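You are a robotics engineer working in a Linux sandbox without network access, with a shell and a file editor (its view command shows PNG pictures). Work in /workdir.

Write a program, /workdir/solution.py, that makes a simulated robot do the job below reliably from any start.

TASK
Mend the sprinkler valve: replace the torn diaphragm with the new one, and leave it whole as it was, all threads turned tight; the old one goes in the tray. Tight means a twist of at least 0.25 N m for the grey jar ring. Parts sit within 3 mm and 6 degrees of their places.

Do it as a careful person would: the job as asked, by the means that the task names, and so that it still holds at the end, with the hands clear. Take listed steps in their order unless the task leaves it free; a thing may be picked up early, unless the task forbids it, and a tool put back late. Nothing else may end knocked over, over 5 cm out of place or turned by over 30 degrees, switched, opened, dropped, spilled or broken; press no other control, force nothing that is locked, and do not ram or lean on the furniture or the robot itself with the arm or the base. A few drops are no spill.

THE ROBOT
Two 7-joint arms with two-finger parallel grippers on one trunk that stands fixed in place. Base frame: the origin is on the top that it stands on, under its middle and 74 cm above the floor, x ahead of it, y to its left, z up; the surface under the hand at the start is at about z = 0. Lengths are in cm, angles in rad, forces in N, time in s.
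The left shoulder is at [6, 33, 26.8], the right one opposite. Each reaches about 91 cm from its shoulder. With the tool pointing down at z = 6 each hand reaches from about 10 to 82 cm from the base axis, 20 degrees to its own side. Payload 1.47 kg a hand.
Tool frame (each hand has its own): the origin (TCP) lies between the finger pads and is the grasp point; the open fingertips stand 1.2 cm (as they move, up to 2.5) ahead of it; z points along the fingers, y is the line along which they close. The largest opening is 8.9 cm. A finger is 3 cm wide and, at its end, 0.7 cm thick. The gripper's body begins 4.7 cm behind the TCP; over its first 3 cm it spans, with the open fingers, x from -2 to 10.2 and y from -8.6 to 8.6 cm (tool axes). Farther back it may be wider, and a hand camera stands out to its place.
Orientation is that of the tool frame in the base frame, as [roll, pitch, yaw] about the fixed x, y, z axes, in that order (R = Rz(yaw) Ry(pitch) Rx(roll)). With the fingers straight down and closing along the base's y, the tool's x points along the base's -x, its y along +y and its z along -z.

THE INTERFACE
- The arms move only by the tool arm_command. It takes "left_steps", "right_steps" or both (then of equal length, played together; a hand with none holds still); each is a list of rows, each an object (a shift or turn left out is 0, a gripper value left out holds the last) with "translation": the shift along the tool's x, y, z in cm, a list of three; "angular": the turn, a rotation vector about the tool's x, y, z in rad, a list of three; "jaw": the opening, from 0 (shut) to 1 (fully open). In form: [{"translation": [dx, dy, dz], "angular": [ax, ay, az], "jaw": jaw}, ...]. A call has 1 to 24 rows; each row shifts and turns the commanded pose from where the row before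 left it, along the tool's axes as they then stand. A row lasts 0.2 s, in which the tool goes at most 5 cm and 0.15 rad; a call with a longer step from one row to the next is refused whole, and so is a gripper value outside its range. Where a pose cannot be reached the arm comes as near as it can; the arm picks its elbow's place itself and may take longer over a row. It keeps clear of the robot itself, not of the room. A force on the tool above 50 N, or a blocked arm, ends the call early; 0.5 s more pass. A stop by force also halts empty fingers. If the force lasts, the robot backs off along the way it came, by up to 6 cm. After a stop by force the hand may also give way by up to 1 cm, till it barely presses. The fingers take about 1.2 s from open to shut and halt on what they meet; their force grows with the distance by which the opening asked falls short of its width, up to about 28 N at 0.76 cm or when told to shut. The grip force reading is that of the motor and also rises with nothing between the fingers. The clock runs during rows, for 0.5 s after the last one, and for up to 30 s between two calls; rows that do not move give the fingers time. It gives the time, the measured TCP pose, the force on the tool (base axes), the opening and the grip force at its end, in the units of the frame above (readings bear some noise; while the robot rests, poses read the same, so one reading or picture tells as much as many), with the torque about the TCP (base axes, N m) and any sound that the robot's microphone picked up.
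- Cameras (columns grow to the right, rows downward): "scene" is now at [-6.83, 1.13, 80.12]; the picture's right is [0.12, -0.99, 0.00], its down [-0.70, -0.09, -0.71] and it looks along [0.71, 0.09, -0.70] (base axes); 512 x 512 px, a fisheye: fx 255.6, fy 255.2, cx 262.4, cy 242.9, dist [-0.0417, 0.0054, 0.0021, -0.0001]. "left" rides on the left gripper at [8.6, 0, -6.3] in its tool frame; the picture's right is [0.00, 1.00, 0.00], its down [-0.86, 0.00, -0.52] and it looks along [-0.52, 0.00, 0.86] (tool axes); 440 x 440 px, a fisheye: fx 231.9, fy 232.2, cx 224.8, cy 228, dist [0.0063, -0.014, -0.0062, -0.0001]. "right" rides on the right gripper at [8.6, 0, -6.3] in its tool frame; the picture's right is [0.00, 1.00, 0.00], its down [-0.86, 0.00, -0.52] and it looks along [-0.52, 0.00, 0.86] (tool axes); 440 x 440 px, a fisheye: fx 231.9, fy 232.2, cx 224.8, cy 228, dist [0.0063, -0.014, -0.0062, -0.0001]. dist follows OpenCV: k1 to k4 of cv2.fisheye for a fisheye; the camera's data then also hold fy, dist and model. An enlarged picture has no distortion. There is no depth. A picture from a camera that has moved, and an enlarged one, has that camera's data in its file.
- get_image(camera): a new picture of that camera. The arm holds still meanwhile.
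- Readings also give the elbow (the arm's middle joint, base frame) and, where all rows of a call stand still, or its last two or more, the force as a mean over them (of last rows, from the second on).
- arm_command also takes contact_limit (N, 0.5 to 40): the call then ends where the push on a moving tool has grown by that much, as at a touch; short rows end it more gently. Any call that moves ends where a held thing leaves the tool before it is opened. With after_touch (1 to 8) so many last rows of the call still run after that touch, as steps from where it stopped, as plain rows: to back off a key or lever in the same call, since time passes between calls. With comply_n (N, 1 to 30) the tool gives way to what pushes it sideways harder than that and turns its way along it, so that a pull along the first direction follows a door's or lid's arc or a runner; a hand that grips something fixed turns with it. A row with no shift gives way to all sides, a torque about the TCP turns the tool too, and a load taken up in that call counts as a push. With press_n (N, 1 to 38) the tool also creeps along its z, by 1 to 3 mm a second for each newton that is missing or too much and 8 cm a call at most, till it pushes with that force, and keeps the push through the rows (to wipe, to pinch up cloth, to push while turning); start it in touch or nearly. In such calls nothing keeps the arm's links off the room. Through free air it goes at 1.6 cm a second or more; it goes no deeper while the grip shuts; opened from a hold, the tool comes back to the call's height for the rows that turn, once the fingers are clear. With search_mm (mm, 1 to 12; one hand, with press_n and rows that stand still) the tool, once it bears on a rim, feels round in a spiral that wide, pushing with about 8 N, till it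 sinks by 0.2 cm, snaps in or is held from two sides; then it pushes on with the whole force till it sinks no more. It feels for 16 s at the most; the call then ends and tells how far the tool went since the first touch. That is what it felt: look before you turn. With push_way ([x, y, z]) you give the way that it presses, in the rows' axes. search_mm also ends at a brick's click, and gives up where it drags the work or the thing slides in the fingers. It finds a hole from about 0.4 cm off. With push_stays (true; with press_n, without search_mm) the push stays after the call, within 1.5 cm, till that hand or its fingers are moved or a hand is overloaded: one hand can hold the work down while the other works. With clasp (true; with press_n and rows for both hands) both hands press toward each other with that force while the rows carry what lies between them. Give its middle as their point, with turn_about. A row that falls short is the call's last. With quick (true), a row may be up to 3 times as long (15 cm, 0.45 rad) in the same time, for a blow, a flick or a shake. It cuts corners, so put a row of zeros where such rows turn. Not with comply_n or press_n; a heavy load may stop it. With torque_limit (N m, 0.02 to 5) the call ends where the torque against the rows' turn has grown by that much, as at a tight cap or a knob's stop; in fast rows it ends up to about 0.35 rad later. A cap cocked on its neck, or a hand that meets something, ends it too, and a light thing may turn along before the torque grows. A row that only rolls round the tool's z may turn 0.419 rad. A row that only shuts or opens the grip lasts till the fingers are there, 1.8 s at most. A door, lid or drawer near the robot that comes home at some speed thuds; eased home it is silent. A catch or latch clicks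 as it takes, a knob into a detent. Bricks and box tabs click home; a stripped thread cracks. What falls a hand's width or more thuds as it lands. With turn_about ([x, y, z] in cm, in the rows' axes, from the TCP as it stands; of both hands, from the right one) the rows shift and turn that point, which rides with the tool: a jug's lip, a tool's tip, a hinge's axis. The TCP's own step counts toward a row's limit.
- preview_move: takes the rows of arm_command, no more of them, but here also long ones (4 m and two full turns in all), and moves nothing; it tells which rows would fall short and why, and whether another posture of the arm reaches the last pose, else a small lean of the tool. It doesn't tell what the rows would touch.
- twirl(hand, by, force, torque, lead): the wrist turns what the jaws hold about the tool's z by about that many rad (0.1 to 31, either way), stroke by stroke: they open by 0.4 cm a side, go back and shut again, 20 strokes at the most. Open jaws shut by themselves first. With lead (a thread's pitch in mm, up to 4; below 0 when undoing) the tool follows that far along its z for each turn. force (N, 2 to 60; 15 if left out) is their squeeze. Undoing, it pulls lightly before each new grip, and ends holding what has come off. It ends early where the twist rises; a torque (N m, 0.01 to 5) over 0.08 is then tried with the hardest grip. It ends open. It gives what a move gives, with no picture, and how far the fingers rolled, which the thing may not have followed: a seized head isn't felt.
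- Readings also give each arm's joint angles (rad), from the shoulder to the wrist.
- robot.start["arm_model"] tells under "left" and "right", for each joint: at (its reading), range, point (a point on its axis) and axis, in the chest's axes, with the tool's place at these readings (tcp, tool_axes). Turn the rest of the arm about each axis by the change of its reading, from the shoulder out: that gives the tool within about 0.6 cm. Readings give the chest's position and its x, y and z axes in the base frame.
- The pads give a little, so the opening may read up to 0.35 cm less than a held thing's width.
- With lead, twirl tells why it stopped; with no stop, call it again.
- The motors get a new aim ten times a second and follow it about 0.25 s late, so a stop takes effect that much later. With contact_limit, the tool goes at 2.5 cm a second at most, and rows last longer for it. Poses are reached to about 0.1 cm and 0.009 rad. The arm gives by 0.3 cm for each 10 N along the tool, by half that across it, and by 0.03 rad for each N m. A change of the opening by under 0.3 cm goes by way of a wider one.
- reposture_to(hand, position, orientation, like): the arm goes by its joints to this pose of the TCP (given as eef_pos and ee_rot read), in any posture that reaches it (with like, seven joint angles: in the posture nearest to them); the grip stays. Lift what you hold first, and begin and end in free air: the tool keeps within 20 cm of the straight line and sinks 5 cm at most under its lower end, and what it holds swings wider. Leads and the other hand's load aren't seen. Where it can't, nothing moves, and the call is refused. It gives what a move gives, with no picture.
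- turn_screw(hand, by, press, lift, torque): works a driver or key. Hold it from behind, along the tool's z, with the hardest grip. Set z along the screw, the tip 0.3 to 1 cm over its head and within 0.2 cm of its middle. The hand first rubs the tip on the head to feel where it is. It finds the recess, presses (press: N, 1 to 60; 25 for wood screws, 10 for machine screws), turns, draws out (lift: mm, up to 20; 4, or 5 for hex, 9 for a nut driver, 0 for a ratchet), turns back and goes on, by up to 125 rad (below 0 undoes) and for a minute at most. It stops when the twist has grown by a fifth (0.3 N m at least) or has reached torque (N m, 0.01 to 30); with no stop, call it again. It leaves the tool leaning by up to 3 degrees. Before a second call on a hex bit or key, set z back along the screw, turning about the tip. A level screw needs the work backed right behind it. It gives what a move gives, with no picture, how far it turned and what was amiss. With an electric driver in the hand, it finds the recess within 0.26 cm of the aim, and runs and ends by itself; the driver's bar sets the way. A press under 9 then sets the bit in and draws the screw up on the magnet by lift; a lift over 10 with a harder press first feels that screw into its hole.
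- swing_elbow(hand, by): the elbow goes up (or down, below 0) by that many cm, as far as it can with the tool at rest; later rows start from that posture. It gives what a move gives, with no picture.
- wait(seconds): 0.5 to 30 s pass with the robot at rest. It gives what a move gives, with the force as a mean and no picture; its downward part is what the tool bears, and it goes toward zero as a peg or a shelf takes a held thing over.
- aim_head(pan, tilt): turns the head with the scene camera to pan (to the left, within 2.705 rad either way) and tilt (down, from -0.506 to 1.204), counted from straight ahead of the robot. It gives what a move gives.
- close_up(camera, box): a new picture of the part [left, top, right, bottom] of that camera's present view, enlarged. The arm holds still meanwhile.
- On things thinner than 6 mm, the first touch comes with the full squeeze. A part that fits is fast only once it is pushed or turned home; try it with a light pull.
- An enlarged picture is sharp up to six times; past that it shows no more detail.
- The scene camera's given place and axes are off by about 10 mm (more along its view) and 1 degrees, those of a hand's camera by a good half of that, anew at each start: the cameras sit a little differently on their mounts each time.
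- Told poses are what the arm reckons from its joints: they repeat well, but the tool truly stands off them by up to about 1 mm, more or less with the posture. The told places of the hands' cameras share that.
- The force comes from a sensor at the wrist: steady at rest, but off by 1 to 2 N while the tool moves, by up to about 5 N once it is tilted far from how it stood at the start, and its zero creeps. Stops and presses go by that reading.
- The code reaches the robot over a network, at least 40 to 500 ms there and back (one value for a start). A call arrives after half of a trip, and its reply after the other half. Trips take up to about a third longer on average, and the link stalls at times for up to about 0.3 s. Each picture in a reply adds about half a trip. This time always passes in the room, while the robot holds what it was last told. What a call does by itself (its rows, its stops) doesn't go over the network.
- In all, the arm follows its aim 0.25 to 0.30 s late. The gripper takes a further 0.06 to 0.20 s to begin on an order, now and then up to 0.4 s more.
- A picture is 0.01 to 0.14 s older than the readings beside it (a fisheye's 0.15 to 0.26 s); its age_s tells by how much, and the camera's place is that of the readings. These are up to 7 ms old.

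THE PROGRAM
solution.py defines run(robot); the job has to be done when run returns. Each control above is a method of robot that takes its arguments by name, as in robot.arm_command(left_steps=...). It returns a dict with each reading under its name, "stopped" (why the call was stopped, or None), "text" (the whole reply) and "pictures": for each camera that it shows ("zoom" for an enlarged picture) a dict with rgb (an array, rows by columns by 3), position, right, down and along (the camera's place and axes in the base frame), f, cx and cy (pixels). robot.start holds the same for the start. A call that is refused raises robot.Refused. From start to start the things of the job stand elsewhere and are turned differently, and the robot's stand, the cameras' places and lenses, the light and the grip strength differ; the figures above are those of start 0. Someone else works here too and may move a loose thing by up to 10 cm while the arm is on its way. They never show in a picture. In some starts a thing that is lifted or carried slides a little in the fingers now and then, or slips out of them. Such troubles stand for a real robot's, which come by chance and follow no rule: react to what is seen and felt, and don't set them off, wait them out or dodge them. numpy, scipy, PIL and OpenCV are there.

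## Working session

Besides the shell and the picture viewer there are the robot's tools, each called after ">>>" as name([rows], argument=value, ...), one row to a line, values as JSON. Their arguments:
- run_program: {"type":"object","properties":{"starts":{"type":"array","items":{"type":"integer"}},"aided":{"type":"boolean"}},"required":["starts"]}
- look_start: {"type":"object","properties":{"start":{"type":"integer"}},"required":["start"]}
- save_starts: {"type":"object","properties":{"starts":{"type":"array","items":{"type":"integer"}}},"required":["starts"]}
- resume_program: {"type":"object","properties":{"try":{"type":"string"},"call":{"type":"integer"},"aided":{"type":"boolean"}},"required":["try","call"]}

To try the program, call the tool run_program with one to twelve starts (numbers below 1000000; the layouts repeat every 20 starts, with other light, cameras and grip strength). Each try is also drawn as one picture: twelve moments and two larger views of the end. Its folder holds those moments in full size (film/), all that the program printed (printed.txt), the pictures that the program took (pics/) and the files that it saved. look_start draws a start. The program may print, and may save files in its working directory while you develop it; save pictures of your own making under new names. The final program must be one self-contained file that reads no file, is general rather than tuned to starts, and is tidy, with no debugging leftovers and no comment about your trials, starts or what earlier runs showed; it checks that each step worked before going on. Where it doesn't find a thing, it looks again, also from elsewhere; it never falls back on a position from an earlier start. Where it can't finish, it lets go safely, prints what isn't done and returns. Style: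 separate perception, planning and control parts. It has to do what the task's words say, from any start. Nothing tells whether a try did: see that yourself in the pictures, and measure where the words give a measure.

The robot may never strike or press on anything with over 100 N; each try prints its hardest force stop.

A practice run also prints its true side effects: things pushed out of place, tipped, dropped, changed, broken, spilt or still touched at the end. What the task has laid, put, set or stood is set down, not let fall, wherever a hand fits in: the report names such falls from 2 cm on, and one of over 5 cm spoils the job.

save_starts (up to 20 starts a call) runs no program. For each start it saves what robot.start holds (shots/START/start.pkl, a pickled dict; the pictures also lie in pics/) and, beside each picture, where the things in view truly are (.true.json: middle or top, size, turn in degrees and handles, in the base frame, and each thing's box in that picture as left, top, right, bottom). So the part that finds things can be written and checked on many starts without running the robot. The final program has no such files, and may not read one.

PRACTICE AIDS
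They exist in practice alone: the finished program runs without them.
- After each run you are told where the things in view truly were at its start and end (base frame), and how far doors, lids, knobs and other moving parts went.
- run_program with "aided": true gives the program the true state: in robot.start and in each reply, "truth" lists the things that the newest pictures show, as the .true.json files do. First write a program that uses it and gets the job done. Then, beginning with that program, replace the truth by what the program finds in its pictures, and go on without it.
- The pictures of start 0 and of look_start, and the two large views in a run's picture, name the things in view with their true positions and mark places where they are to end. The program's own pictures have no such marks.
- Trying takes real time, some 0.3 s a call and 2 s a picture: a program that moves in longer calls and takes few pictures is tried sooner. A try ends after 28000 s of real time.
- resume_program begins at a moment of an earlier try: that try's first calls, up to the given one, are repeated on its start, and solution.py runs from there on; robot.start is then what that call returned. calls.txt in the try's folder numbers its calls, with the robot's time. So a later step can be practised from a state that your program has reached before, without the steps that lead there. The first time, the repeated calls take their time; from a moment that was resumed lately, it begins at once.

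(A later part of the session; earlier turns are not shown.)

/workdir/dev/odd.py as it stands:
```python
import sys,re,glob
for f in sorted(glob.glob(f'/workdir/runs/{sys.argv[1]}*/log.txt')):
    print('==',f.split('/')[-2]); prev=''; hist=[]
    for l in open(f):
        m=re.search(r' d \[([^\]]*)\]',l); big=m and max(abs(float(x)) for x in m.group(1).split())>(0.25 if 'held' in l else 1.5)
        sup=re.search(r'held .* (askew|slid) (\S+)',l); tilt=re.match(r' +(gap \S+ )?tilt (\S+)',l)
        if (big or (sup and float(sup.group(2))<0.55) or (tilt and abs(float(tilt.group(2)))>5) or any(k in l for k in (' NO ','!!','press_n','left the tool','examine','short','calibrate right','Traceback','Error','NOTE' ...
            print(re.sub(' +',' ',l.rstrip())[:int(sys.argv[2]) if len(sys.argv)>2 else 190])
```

>>> run_program(starts=[40,41,42,43,44,45,46,47,48,49,50,51], aided=true)

```text
start 40: the program ran to its end; ended at 514 s after 362 calls; force stops 0; side effects: none; picture: runs/033_start40/film.png
truly, at the start (base frame, cm): new diaphragm middle [17.5, 2.5, 1.6], turned 87.0 degrees; green valve bonnet middle [27.5, 11.0, 11.1], turned -90.0 degrees; grey jar ring middle [27.5, 11.0, 8.7], turned -90.0 degrees; scrap tray top [33.0, -12.5, 0.4], turned -90.0 degrees; valve leaflet middle [53.7, 2.7, 13.3], turned -91.0 degrees; tray middle [33.0, -12.5, 1.2], turned -90.0 degrees; orange grommet middle [33.0, -25.0, 1.9], turned -90.0 degrees; saddle washer middle [27.5, -25.0, 1.7], turned -90.0 degrees; washer board middle [27.5, -25.0, 0.8], turned -90.0 degrees; saddle washer middle [22.0, -25.0, 1.7], turned -90.0 degrees; saddle bolt middle [33.5, -32.5, 1.5], turned -90.0 degrees
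truly, at the end (base frame, cm): new diaphragm middle [27.5, 11.0, 8.7], turned 96.0 degrees; green valve bonnet middle [27.6, 11.0, 11.1], turned -96.0 degrees; grey jar ring middle [27.5, 11.0, 8.7], turned -85.0 degrees; torn diaphragm middle [33.4, -12.5, 2.0], turned -35.0 degrees; scrap tray top [33.0, -12.5, 0.4], turned -90.0 degrees; saddle leaflet middle [55.9, -54.0, 13.3], turned -90.0 degrees; drilled pipe middle [37.6, -54.0, 2.5], turned -90.0 degrees; pipe rest middle [37.5, -54.0, 1.1], turned -90.0 degrees; saddle bolt middle [33.5, -38.0, 1.5], turned -90.0 degrees; saddle bolt middle [33.5, -32.5, 1.5], turned -90.0 degrees; saddle outlet middle [22.5, -73.0, 2.2], turned -90.0 degrees; lower saddle half middle [22.5, -34.5, 1.0], turned -90.0 degrees
The valve is mended and the torn diaphragm is in the tray.

start 41: the program ran to its end; ended at 639 s after 352 calls; force stops 0; side effects: none; picture: runs/033_start41/film.png
truly, at the start (base frame, cm): new diaphragm middle [12.1, -5.1, 1.6], turned -21.0 degrees; green valve bonnet middle [32.5, 11.0, 11.1], turned -90.0 degrees; grey jar ring middle [32.5, 11.0, 8.7], turned -90.0 degrees; scrap tray top [34.1, -15.8, 0.4], turned 171.0 degrees; valve leaflet middle [51.7, 12.9, 13.3], turned -93.0 degrees; tray middle [34.1, -15.8, 1.2], turned 171.0 degrees; orange grommet middle [38.0, -25.0, 1.9], turned -90.0 degrees; saddle washer middle [32.5, -25.0, 1.7], turned -90.0 degrees; saddle washer middle [27.0, -25.0, 1.7], turned -90.0 degrees; washer board middle [32.5, -25.0, 0.8], turned -90.0 degrees; saddle bolt middle [38.5, -32.5, 1.5], turned -90.0 degrees; lower saddle half middle [27.5, -34.5, 1.0], turned -90.0 degrees; saddle bolt middle [38.5, -38.0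, 1.5], turned -90.0 degrees
truly, at the end (base frame, cm): new diaphragm middle [32.5, 11.0, 8.7], turned 19.0 degrees; green valve bonnet middle [32.5, 11.0, 11.1], turned -92.0 degrees; grey jar ring middle [32.5, 11.0, 8.7], turned -78.0 degrees; torn diaphragm middle [34.0, -15.9, 2.0], turned -139.0 degrees; scrap tray top [34.1, -15.8, 0.4], turned 171.0 degrees; drilled pipe middle [42.6, -54.0, 2.5], turned -90.0 degrees; saddle leaflet middle [60.9, -54.0, 13.3], turned -90.0 degrees; pipe rest middle [42.5, -54.0, 1.1], turned -90.0 degrees; saddle bolt middle [38.5, -38.0, 1.5], turned -90.0 degrees; saddle bolt middle [38.5, -32.5, 1.5], turned -90.0 degrees; saddle outlet middle [27.5, -73.0, 2.2], turned -90.0 degrees; lower saddle half middle [27.5, -34.5, 1.0], turned -90.0 degrees
The valve is mended and the torn diaphragm is in the tray.

start 42: the program ran to its end; ended at 519 s after 354 calls; force stops 0; side effects: none; picture: runs/033_start42/film.png
truly, at the start (base frame, cm): new diaphragm middle [8.5, 6.3, 1.6], turned 159.0 degrees; green valve bonnet middle [27.5, 16.0, 11.1], turned -90.0 degrees; grey jar ring middle [27.5, 16.0, 8.7], turned -90.0 degrees; scrap tray top [17.5, -6.9, 0.4], turned 148.0 degrees; valve leaflet middle [46.4, 21.7, 13.3], turned -80.0 degrees; orange grommet middle [33.0, -20.0, 1.9], turned -90.0 degrees
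truly, at the end (base frame, cm): new diaphragm middle [27.6, 16.0, 8.7], turned 90.0 degrees; green valve bonnet middle [27.6, 16.0, 11.1], turned -91.0 degrees; grey jar ring middle [27.5, 16.0, 8.7], turned -94.0 degrees; torn diaphragm middle [17.5, -6.9, 2.0], turned -169.0 degrees; scrap tray top [17.5, -6.9, 0.4], turned 148.0 degrees; saddle leaflet middle [55.9, -49.0, 13.3], turned -90.0 degrees; drilled pipe middle [37.6, -49.0, 2.5], turned -90.0 degrees; pipe rest middle [37.5, -49.0, 1.1], turned -90.0 degrees; valve leaflet middle [46.4, 21.7, 13.3], turned -80.0 degrees; saddle bolt middle [33.5, -33.0, 1.5], turned -90.0 degrees; saddle outlet middle [22.5, -68.0, 2.2], turned -90.0 degrees
The valve is mended and the torn diaphragm is in the tray.

start 43: the program ran to its end; ended at 554 s after 358 calls; force stops 0; side effects: none; picture: runs/033_start43/film.png
truly, at the start (base frame, cm): new diaphragm middle [18.6, 4.8, 1.6], turned 42.0 degrees; green valve bonnet middle [27.5, 16.0, 11.1], turned -90.0 degrees; grey jar ring middle [27.5, 16.0, 8.7], turned -90.0 degrees; scrap tray top [33.0, -7.5, 0.4], turned -90.0 degrees; valve leaflet middle [54.7, 20.3, 13.3], turned -85.0 degrees; tray middle [33.0, -7.5, 1.2], turned -90.0 degrees; orange grommet middle [33.0, -20.0, 1.9], turned -90.0 degrees; saddle washer middle [27.5, -20.0, 1.7], turned -90.0 degrees
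truly, at the end (base frame, cm): new diaphragm middle [27.5, 16.0, 8.7], turned 42.0 degrees; green valve bonnet middle [27.5, 16.0, 11.1], turned -91.0 degrees; grey jar ring middle [27.5, 16.0, 8.7], turned -78.0 degrees; torn diaphragm middle [33.4, -7.6, 2.0], turned -50.0 degrees; scrap tray top [33.0, -7.5, 0.4], turned -90.0 degrees; saddle leaflet middle [55.9, -49.0, 13.3], turned -90.0 degrees; drilled pipe middle [37.6, -49.0, 2.5], turned -90.0 degrees; pipe rest middle [37.5, -49.0, 1.1], turned -90.0 degrees; saddle bolt middle [33.5, -33.0, 1.5], turned -90.0 degrees; saddle outlet middle [22.5, -68.0, 2.2], turned -90.0 degrees
The valve is mended and the torn diaphragm is in the tray.

start 44: the program ran to its end; ended at 512 s after 358 calls; force stops 0; side effects: none; picture: runs/033_start44/film.png
truly, at the start (base frame, cm): new diaphragm middle [34.6, 6.6, 1.6], turned 142.0 degrees; green valve bonnet middle [27.5, 11.0, 11.1], turned -90.0 degrees; grey jar ring middle [27.5, 11.0, 8.7], turned -90.0 degrees; scrap tray top [13.6, -7.9, 0.4], turned 86.0 degrees; valve leaflet middle [52.4, 19.3, 13.3], turned -81.0 degrees; orange grommet middle [33.0, -25.0, 1.9], turned -90.0 degrees; saddle washer middle [27.5, -25.0, 1.7], turned -90.0 degrees; washer board middle [27.5, -25.0, 0.8], turned -90.0 degrees; saddle washer middle [22.0, -25.0, 1.7], turned -90.0 degrees
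truly, at the end (base frame, cm): new diaphragm middle [27.5, 11.0, 8.7], turned 96.0 degrees; green valve bonnet middle [27.6, 11.0, 11.1], turned -91.0 degrees; grey jar ring middle [27.5, 11.0, 8.7], turned -85.0 degrees; torn diaphragm middle [13.5, -8.0, 2.0], turned -138.0 degrees; scrap tray top [13.6, -7.9, 0.4], turned 86.0 degrees; saddle leaflet middle [55.9, -54.0, 13.3], turned -90.0 degrees; drilled pipe middle [37.6, -54.0, 2.5], turned -90.0 degrees; pipe rest middle [37.5, -54.0, 1.1], turned -90.0 degrees; saddle bolt middle [33.5, -38.0, 1.5], turned -90.0 degrees; saddle bolt middle [33.5, -32.5, 1.5], turned -90.0 degrees
The valve is mended and the torn diaphragm is in the tray.

start 45: the program ran to its end; ended at 519 s after 351 calls; force stops 0; side effects: none; picture: runs/033_start45/film.png
truly, at the start (base frame, cm): new diaphragm middle [39.7, 10.6, 1.6], turned 137.0 degrees; green valve bonnet middle [32.5, 21.0, 11.1], turned -90.0 degrees; grey jar ring middle [32.5, 21.0, 8.7], turned -90.0 degrees; scrap tray top [19.6, -2.8, 0.4], turned 130.0 degrees; valve leaflet middle [55.8, 17.5, 13.3], turned -96.0 degrees; tray middle [19.6, -2.8, 1.2], turned 130.0 degrees; saddle washer middle [32.5, -15.0, 1.7], turned -90.0 degrees; orange grommet middle [38.0, -15.0, 1.9], turned -90.0 degrees; saddle washer middle [27.0, -15.0, 1.7], turned -90.0 degrees; washer board middle [32.5, -15.0, 0.8], turned -90.0 degrees
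truly, at the end (base frame, cm): new diaphragm middle [32.6, 21.0, 8.7], turned 174.0 degrees; green valve bonnet middle [32.5, 21.0, 11.1], turned -92.0 degrees; grey jar ring middle [32.5, 21.0, 8.7], turned -84.0 degrees; torn diaphragm middle [19.5, -2.8, 2.0], turned 168.0 degrees; scrap tray top [19.6, -2.8, 0.4], turned 130.0 degrees; saddle leaflet middle [60.9, -44.0, 13.3], turned -90.0 degrees; drilled pipe middle [42.6, -44.0, 2.5], turned -90.0 degrees; pipe rest middle [42.5, -44.0, 1.1], turned -90.0 degrees; saddle outlet middle [27.5, -63.0, 2.2], turned -90.0 degrees
The valve is mended and the torn diaphragm is in the tray.

start 46: the program ran to its end; ended at 592 s after 422 calls; force stops 0; side effects: none; picture: runs/033_start46/film.png
truly, at the start (base frame, cm): new diaphragm middle [32.7, -3.4, 1.6], turned -143.0 degrees; green valve bonnet middle [32.5, 16.0, 11.1], turned -90.0 degrees; grey jar ring middle [32.5, 16.0, 8.7], turned -90.0 degrees; scrap tray top [21.8, -9.5, 0.4], turned 99.0 degrees; valve leaflet middle [59.0, 14.1, 13.3], turned -85.0 degrees; orange grommet middle [38.0, -20.0, 1.9], turned -90.0 degrees; saddle washer middle [32.5, -20.0, 1.7], turned -90.0 degrees; washer board middle [32.5, -20.0, 0.8], turned -90.0 degrees; saddle washer middle [27.0, -20.0, 1.7], turned -90.0 degrees; tray middle [21.8, -9.5, 1.2], turned 99.0 degrees; saddle bolt middle [38.5, -27.5, 1.5], turned -90.0 degrees; saddle bolt middle [38.5, -33.0, 1.5], turned -90.0 degrees
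truly, at the end (base frame, cm): new diaphragm middle [32.5, 15.9, 8.7], turned -94.0 degrees; green valve bonnet middle [32.5, 16.0, 11.1], turned -48.0 degrees; grey jar ring middle [32.5, 16.0, 8.7], turned -81.0 degrees; torn diaphragm middle [21.6, -9.4, 2.0], turned -55.0 degrees; scrap tray top [21.8, -9.5, 0.4], turned 99.0 degrees; drilled pipe middle [42.6, -49.0, 2.5], turned -90.0 degrees; saddle leaflet middle [60.9, -49.0, 13.3], turned -90.0 degrees; pipe rest middle [42.5, -49.0, 1.1], turned -90.0 degrees; saddle outlet middle [27.5, -68.0, 2.2], turned -90.0 degrees; saddle bolt middle [38.5, -33.0, 1.5], turned -90.0 degrees; saddle bolt middle [38.5, -27.5, 1.5], turned -90.0 degrees; lower saddle half middle [27.5, -29.5, 1.0], turned -90.0 degrees
take out the spring: the bonnet slipped out of the fingers
The valve is mended and the torn diaphragm is in the tray.

start 47: the program ran to its end; ended at 536 s after 362 calls; force stops 0; side effects: none; picture: runs/033_start47/film.png
truly, at the start (base frame, cm): new diaphragm middle [24.7, 15.7, 1.6], turned 148.0 degrees; green valve bonnet middle [32.5, 21.0, 11.1], turned -90.0 degrees; grey jar ring middle [32.5, 21.0, 8.7], turned -90.0 degrees; scrap tray top [35.9, -2.9, 0.4], turned 161.0 degrees; tray middle [35.9, -2.9, 1.2], turned 161.0 degrees; valve leaflet middle [57.3, 25.7, 13.3], turned -95.0 degrees; orange grommet middle [38.0, -15.0, 1.9], turned -90.0 degrees; saddle washer middle [32.5, -15.0, 1.7], turned -90.0 degrees; washer board middle [32.5, -15.0, 0.8], turned -90.0 degrees; saddle washer middle [27.0, -15.0, 1.7], turned -90.0 degrees; saddle bolt middle [38.5, -22.5, 1.5], turned -90.0 degrees
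truly, at the end (base frame, cm): new diaphragm middle [32.6, 21.0, 8.7], turned 139.0 degrees; green valve bonnet middle [32.5, 21.0, 11.1], turned -91.0 degrees; grey jar ring middle [32.5, 21.0, 8.7], turned -81.0 degrees; torn diaphragm middle [35.9, -3.1, 2.0], turned -151.0 degrees; scrap tray top [35.9, -2.9, 0.4], turned 161.0 degrees; drilled pipe middle [42.6, -44.0, 2.5], turned -90.0 degrees; saddle leaflet middle [60.9, -44.0, 13.3], turned -90.0 degrees; pipe rest middle [42.5, -44.0, 1.1], turned -90.0 degrees; saddle outlet middle [27.5, -63.0, 2.2], turned -90.0 degrees; valve leaflet middle [57.3, 25.7, 13.3], turned -95.0 degrees; saddle bolt middle [38.5, -28.0, 1.5], turned -90.0 degrees
The valve is mended and the torn diaphragm is in the tray.

start 48: the program ran to its end; ended at 668 s after 400 calls; force stops 0; side effects: none; picture: runs/033_start48/film.png
truly, at the start (base frame, cm): new diaphragm middle [14.8, 2.9, 1.6], turned -62.0 degrees; green valve bonnet middle [22.5, 16.0, 11.1], turned -90.0 degrees; grey jar ring middle [22.5, 16.0, 8.7], turned -90.0 degrees; scrap tray top [12.8, -9.2, 0.4], turned 160.0 degrees; valve leaflet middle [41.6, 25.3, 13.3], turned -76.0 degrees; orange grommet middle [28.0, -20.0, 1.9], turned -90.0 degrees; tray middle [12.8, -9.2, 1.2], turned 160.0 degrees; saddle washer middle [22.5, -20.0, 1.7], turned -90.0 degrees; washer board middle [22.5, -20.0, 0.8], turned -90.0 degrees
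truly, at the end (base frame, cm): new diaphragm middle [22.5, 16.0, 8.7], turned -158.0 degrees; green valve bonnet middle [22.5, 16.0, 11.1], turned -90.0 degrees; grey jar ring middle [22.5, 16.0, 8.7], turned 97.0 degrees; torn diaphragm middle [12.5, -9.2, 2.0], turned -154.0 degrees; scrap tray top [12.8, -9.2, 0.4], turned 160.0 degrees; saddle leaflet middle [50.9, -49.0, 13.3], turned -90.0 degrees; drilled pipe middle [32.6, -49.0, 2.5], turned -90.0 degrees; pipe rest middle [32.5, -49.0, 1.1], turned -90.0 degrees; valve leaflet middle [41.6, 25.3, 13.3], turned -76.0 degrees; saddle bolt middle [28.5, -33.0, 1.5], turned -90.0 degrees; saddle outlet middle [17.5, -68.0, 2.2], turned -90.0 degrees
The valve is mended and the torn diaphragm is in the tray.

start 49: the program ran to its end; ended at 536 s after 354 calls; force stops 0; side effects: none; picture: runs/033_start49/film.png
truly, at the start (base frame, cm): new diaphragm middle [38.8, -7.4, 1.6], turned -168.0 degrees; green valve bonnet middle [32.5, 6.0, 11.1], turned -90.0 degrees; grey jar ring middle [32.5, 6.0, 8.7], turned -90.0 degrees; scrap tray top [21.3, -16.3, 0.4], turned 78.0 degrees; valve leaflet middle [59.1, 0.0, 13.3], turned -94.0 degrees; orange grommet middle [38.0, -30.0, 1.9], turned -90.0 degrees; saddle washer middle [32.5, -30.0, 1.7], turned -90.0 degrees; tray middle [21.3, -16.3, 1.2], turned 78.0 degrees; saddle washer middle [27.0, -30.0, 1.7], turned -90.0 degrees; washer board middle [32.5, -30.0, 0.8], turned -90.0 degrees; saddle bolt middle [38.5, -37.5, 1.5], turned -90.0 degrees
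truly, at the end (base frame, cm): new diaphragm middle [32.5, 6.0, 8.7], turned -163.0 degrees; green valve bonnet middle [32.5, 6.0, 11.1], turned -89.0 degrees; grey jar ring middle [32.5, 6.0, 8.7], turned -83.0 degrees; torn diaphragm middle [21.5, -16.4, 2.0], turned -59.0 degrees; scrap tray top [21.3, -16.3, 0.4], turned 78.0 degrees; drilled pipe middle [42.6, -59.0, 2.5], turned -90.0 degrees; saddle leaflet middle [60.9, -59.0, 13.3], turned -90.0 degrees; pipe rest middle [42.5, -59.0, 1.1], turned -90.0 degrees; saddle bolt middle [38.5, -43.0, 1.5], turned -90.0 degrees; saddle bolt middle [38.5, -37.5, 1.5], turned -90.0 degrees; lower saddle half middle [27.5, -39.5, 1.0], turned -90.0 degrees; orange grommet middle [38.0, -30.0, 1.9], turned -90.0 degrees; saddle washer middle [32.5, -30.0, 1.7], turned -90.0 degrees; washer board middle [32.5, -30.0, 0.8], turned -90.0 degrees; saddle washer middle [27.0, -30.0, 1.7], turned -90.0 degrees
The valve is mended and the torn diaphragm is in the tray.

start 50: the program ran to its end; ended at 599 s after 363 calls; force stops 0; side effects: none; picture: runs/033_start50/film.png
truly, at the start (base frame, cm): new diaphragm middle [9.3, -12.5, 1.6], turned 19.0 degrees; green valve bonnet middle [27.5, 11.0, 11.1], turned -90.0 degrees; grey jar ring middle [27.5, 11.0, 8.7], turned -90.0 degrees; scrap tray top [33.0, -12.5, 0.4], turned -90.0 degrees; valve leaflet middle [48.6, 17.5, 13.3], turned -80.0 degrees; tray middle [33.0, -12.5, 1.2], turned -90.0 degrees; orange grommet middle [33.0, -25.0, 1.9], turned -90.0 degrees; saddle washer middle [27.5, -25.0, 1.7], turned -90.0 degrees; washer board middle [27.5, -25.0, 0.8], turned -90.0 degrees; saddle washer middle [22.0, -25.0, 1.7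], turned -90.0 degrees; saddle bolt middle [33.5, -32.5, 1.5], turned -90.0 degrees; saddle bolt middle [33.5, -38.0, 1.5], turned -90.0 degrees
truly, at the end (base frame, cm): new diaphragm middle [27.5, 11.0, 8.7], turned 31.0 degrees; green valve bonnet middle [27.6, 11.0, 11.1], turned -86.0 degrees; grey jar ring middle [27.5, 11.0, 8.7], turned -96.0 degrees; torn diaphragm middle [33.1, -12.5, 2.0], turned -36.0 degrees; scrap tray top [33.0, -12.5, 0.4], turned -90.0 degrees; saddle leaflet middle [55.9, -54.0, 13.3], turned -90.0 degrees; drilled pipe middle [37.6, -54.0, 2.5], turned -90.0 degrees; pipe rest middle [37.5, -54.0, 1.1], turned -90.0 degrees; saddle bolt middle [33.5, -38.0, 1.5], turned -90.0 degrees; saddle bolt middle [33.5, -32.5, 1.5], turned -90.0 degrees
The valve is mended and the torn diaphragm is in the tray.

start 51: the program ran to its end; ended at 630 s after 361 calls; force stops 0; side effects: none; picture: runs/033_start51/film.png
truly, at the start (base frame, cm): new diaphragm middle [10.0, 1.4, 1.6], turned 136.0 degrees; green valve bonnet middle [22.5, 6.0, 11.1], turned -90.0 degrees; grey jar ring middle [22.5, 6.0, 8.7], turned -90.0 degrees; scrap tray top [17.6, -17.8, 0.4], turned 20.0 degrees; valve leaflet middle [49.9, -2.3, 13.3], turned -90.0 degrees; orange grommet middle [28.0, -30.0, 1.9], turned -90.0 degrees; tray middle [17.6, -17.8, 1.2], turned 20.0 degrees; saddle washer middle [22.5, -30.0, 1.7], turned -90.0 degrees
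truly, at the end (base frame, cm): new diaphragm middle [22.5, 6.0, 8.7], turned 73.0 degrees; green valve bonnet middle [22.5, 6.0, 11.1], turned -91.0 degrees; grey jar ring middle [22.5, 6.0, 8.7], turned -89.0 degrees; torn diaphragm middle [17.5, -17.7, 2.0], turned -109.0 degrees; scrap tray top [17.6, -17.8, 0.4], turned 20.0 degrees; saddle leaflet middle [50.9, -59.0, 13.3], turned -90.0 degrees; drilled pipe middle [32.6, -59.0, 2.5], turned -90.0 degrees; pipe rest middle [32.5, -59.0, 1.1], turned -90.0 degrees; saddle bolt middle [28.5, -43.0, 1.5], turned -90.0 degrees; saddle bolt middle [28.5, -37.5, 1.5], turned -90.0 degrees
The valve is mended and the torn diaphragm is in the tray.
```

```bash
cd /workdir && python dev/odd.py 033 | head -80; ls runs | tail -5
```

```text
== 033_start40
 #160 held torn diaphragm askew 0.65 [ 33.63 -12.56 6.45] d [0.12 0. 0.53] lean 1 TRUE [33.5, -12.5, 8.0] foot 6.3 tilt 1
 #201 t280.9 left {'press_n': 6, 'comply_n': 1} [27.51, 10.93, 11.46] F [-0.6, 0.5, 6.4] gap 1.2
== 033_start41
 #293 t510.1 left {'press_n': 6, 'comply_n': 1} [32.54, 10.97, 10.93] F [2.5, -0.8, 2.3] gap 5.75
== 033_start42
 #174 NOTE low elbow [-18.88, 38.5, 42.2] [8.16, 6.25, 23.85] [-3.142, -0.003, 0.522]
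 #295 t409.9 left {'press_n': 6, 'comply_n': 1} [27.46, 16.01, 10.87] F [0.7, -1.7, 4.4] gap 5.85
== 033_start43
 #299 t441.6 left {'press_n': 6, 'comply_n': 1} [27.48, 16.04, 10.94] F [0.0, 0.3, 6.2] gap 5.77
== 033_start44
 #299 t402.0 left {'press_n': 6, 'comply_n': 1} [27.58, 11.0, 10.92] F [-0.6, -0.1, 5.8] gap 5.8
== 033_start45
 #292 t411.1 left {'press_n': 6, 'comply_n': 1} [32.59, 20.94, 10.88] F [-0.4, -1.1, 4.0] gap 5.79
== 033_start46
 #117 examine [37.11 18.13 0. ] [0.22 0.29 0.4 0.43 0.2 0.34 0.46] [33.17 16.1 6.07] lean 160 yaw 6 TRUE [32.6, -8.0, 1.9] foot -1.6 tilt 105
 #118 examine [36.92 25.86 0. ] [0.29 0.26 0.25 0.32 0.32 0.26 0.3 ] [35.51 24.32 2.74] lean 87 yaw -168 TRUE [32.6, -8.0, 1.9] foot -1.6 tilt 105
 #119 examine [36.62 13.01 1.6 ] [0.35 0.35 0.28 0.33 0.28 0.33 0.48] [32.38 16.78 3.23] lean 157 yaw 6 TRUE [32.6, -8.0, 1.9] foot -1.6 tilt 105
 #120 examine [36.84 7.01 1.6 ] [0.35 0.32 0.27 0.34 0.36 0.35 0.36] [33.75 7.3 4.17] lean 161 yaw -71 TRUE [32.6, -8.0, 1.9] foot -1.6 tilt 105
 #121 examine [36.39 19. 1.6 ] [0.27 0.44 0.31 0.37 0.42 0.36 0.47] [33.1 15.9 5.68] lean 151 yaw -19 TRUE [32.6, -8.0, 1.9] foot -1.6 tilt 105
 #127 examine [36.91 26.93 0. ] [0.27 0.32 0.3 0.3 0.33 0.29 0.27] [32.4 26.17 3. ] lean 91 yaw 106 TRUE [32.6, -8.0, 1.9] foot -1.6 tilt 105
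 #128 examine [36.62 13.01 1.6 ] [0.37 0.29 0.33 0.39 0.3 0.34 0.36] [32.42 12.55 4.18] lean 19 yaw 21 TRUE [32.6, -8.0, 1.9] foot -1.6 tilt 105
 #129 examine [36.39 19. 1.6 ] [0.31 0.39 0.34 0.33 0.26 0.49 0.35] [32.36 19.44 3.71] lean 112 yaw 69 TRUE [32.6, -8.0, 1.9] foot -1.6 tilt 105
 #130 examine [28.62 12.71 1.6 ] [0. 0.38 0.38 0.39 0.38 0.36 0.5 ] [24.18 9.38 4.65] lean 161 yaw -177 TRUE [32.6, -8.0, 1.9] foot -1.6 tilt 105
 #135 examine [24.18 9.38 1.6 ] [0.45 0.35 0.45 0.43 0.4 0.54 0.38] [20.22 9.06 2.95] lean 128 yaw 144 TRUE [32.6, -8.0, 1.9] foot -1.6 tilt 105
 #136 examine [28.4 18.71 1.6 ] [0.47 0.31 0. 0.35 0.31 0.39 0. ] [31.97 18.13 5.7 ] lean 13 yaw -122 TRUE [32.6, -8.0, 1.9] foot -1.6 tilt 105
 #137 examine [36.84 7.01 1.6 ] [0.28 0.39 0.31 0.39 0.31 0.38 0.34] [32.45 7.7 3.81] lean 106 yaw 76 TRUE [32.6, -8.0, 1.9] foot -1.6 tilt 105
 #143 examine [33.21 -7.27 0. ] [0.42 0.62 0.37 0.5 0.58 0.36 0.43] [32.56 -8.12 2.07] lean 105 yaw 44 TRUE [32.6, -8.0, 1.9] foot -1.6 tilt 105
 #148 examine [32.56 -8.12 0. ] [0.38 0.77 0.37 0.45 0.34 0.41 0.4 ] [32.6 -8.09 1.94] lean 104 yaw 44 TRUE [32.6, -8.0, 1.9] foot -1.6 tilt 105
 tilt 55.0 twist 2.54 elbow [15.18, 12.41, 46.19]
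== 033_start47
 #303 t428.0 left {'press_n': 6, 'comply_n': 1} [32.43, 21.02, 10.83] F [-1.0, -0.8, 6.3] gap 5.85
== 033_start48
 #14 NOTE low elbow [-17.6, 28.3, 44.3] [22.56, 15.45, 26.06] [3.139, -0.003, -0.814]
 #189 sight new diaphragm NO 0.2 [15.74 4.85 -0. ] d [ 0.96 2.06 -0. ] lean 0 TRUE [9.2, 2.2, 1.6] foot 0.0 tilt 0
 #196 examine [9.02 2.62 0. ] [0.74 0.47 0.61 0.46 0.4 0.44 0.49 0.73] [9.22 2.28 1.56] lean 0 TRUE [9.2, 2.2, 1.6] foot 0.0 tilt 0
 #197 examine [17.89 9.82 0. ] [0.24 0.3 0.3 0.29 0.29 0.25 0.33 0.32] [19.27 7.72 1.7 ] lean 118 yaw 97 TRUE [9.2, 2.2, 1.6] foot 0.0 tilt 0
 #198 examine [18.84 6.97 1.6 ] [0.24 0.3 0.28 0.33 0.29 0.27 0.36 0.28] [21.56 6.5 3.07] lean 114 yaw 161 TRUE [9.2, 2.2, 1.6] foot 0.0 tilt 0
 #199 examine [18.61 12.97 1.6 ] [0.21 0.31 0.29 0.32 0.27 0.35 0.36 0.34] [22.22 11.8 1.62] lean 117 yaw 145 TRUE [9.2, 2.2, 1.6] foot 0.0 tilt 0
 #200 examine [12.6 -9.1 0.4] [0.92 0.57 0.58 0.92 0.59 0.48 0.5 0.63] [12.63 -9.16 1.88] lean 0 TRUE [9.2, 2.2, 1.6] foot 0.0 tilt 0
 #201 examine [26.83 7.27 1.6 ] [0.46 0.32 0.43 0.42 0.37 0.31 0.34 0.51] [30.32 5.67 2.9 ] lean 161 yaw 64 TRUE [9.2, 2.2, 1.6] foot 0.0 tilt 0
 #206 examine [30.3 5.67 1.6 ] [0.41 0.42 0.39 0.42 0.36 0.33 0.39 0.44] [31.84 6.49 2.49] lean 140 yaw 68 TRUE [9.2, 2.2, 1.6] foot 0.0 tilt 0
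 #212 examine [8.96 2.71 0. ] [0.75 0.37 0.59 0.5 0.43 0.4 0.5 0.61] [9.2 2.29 1.6 ] lean 0 TRUE [9.2, 2.2, 1.6] foot 0.0 tilt 0
 #218 examine [9.2 2.29 0. ] [0.74 0.4 0.62 0.76 0.57 0.36 0.43 0.54] [9.22 2.28 1.55] lean 0 TRUE [9.2, 2.2, 1.6] foot 0.0 tilt 0
== 033_start49
 #295 t424.4 left {'press_n': 6, 'comply_n': 1} [32.49, 6.06, 10.93] F [-1.0, 0.9, 6.1] gap 5.81
== 033_start50
 #171 held torn diaphragm askew 0.58 [ 33.08 -12.41 6.58] d [0.07 0.02 0.32] lean 0 TRUE [33.1, -12.4, 8.1] foot 6.5 tilt 0
 #235 held spring slid 0.74 [27.42 11.12 13.91] d [-0. 0. -0.41] lean 0 TRUE [27.5, 11.1, 15.0] foot 13.9 tilt 0
== 033_start51
033_start47
033_start48
033_start49
033_start50
033_start51
```

```bash
cd /workdir && cat dev/build.sh && sh dev/build.sh final && wc -l solution.py && grep -n -i -E "debug|truth|trial|start [0-9]|run [0-9]|open\(|pickle|earlier" solution.py | head -20
```

```text
#!/bin/sh
cd /workdir; if [ "$1" = final ]; then cat src/[a-y]_*.py > solution.py; else cat src/[a-z]_*.py | sed "s/^#CFG/CFG = dict($1)/" > solution.py; fi; python -m py_compile solution.py; wc -l solution.py
1818 solution.py
1818 solution.py
451:        def misfit(trial):
452:            errors = [trial / spread * 0.25]
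454:                camera, pose = place(trial, view)
```

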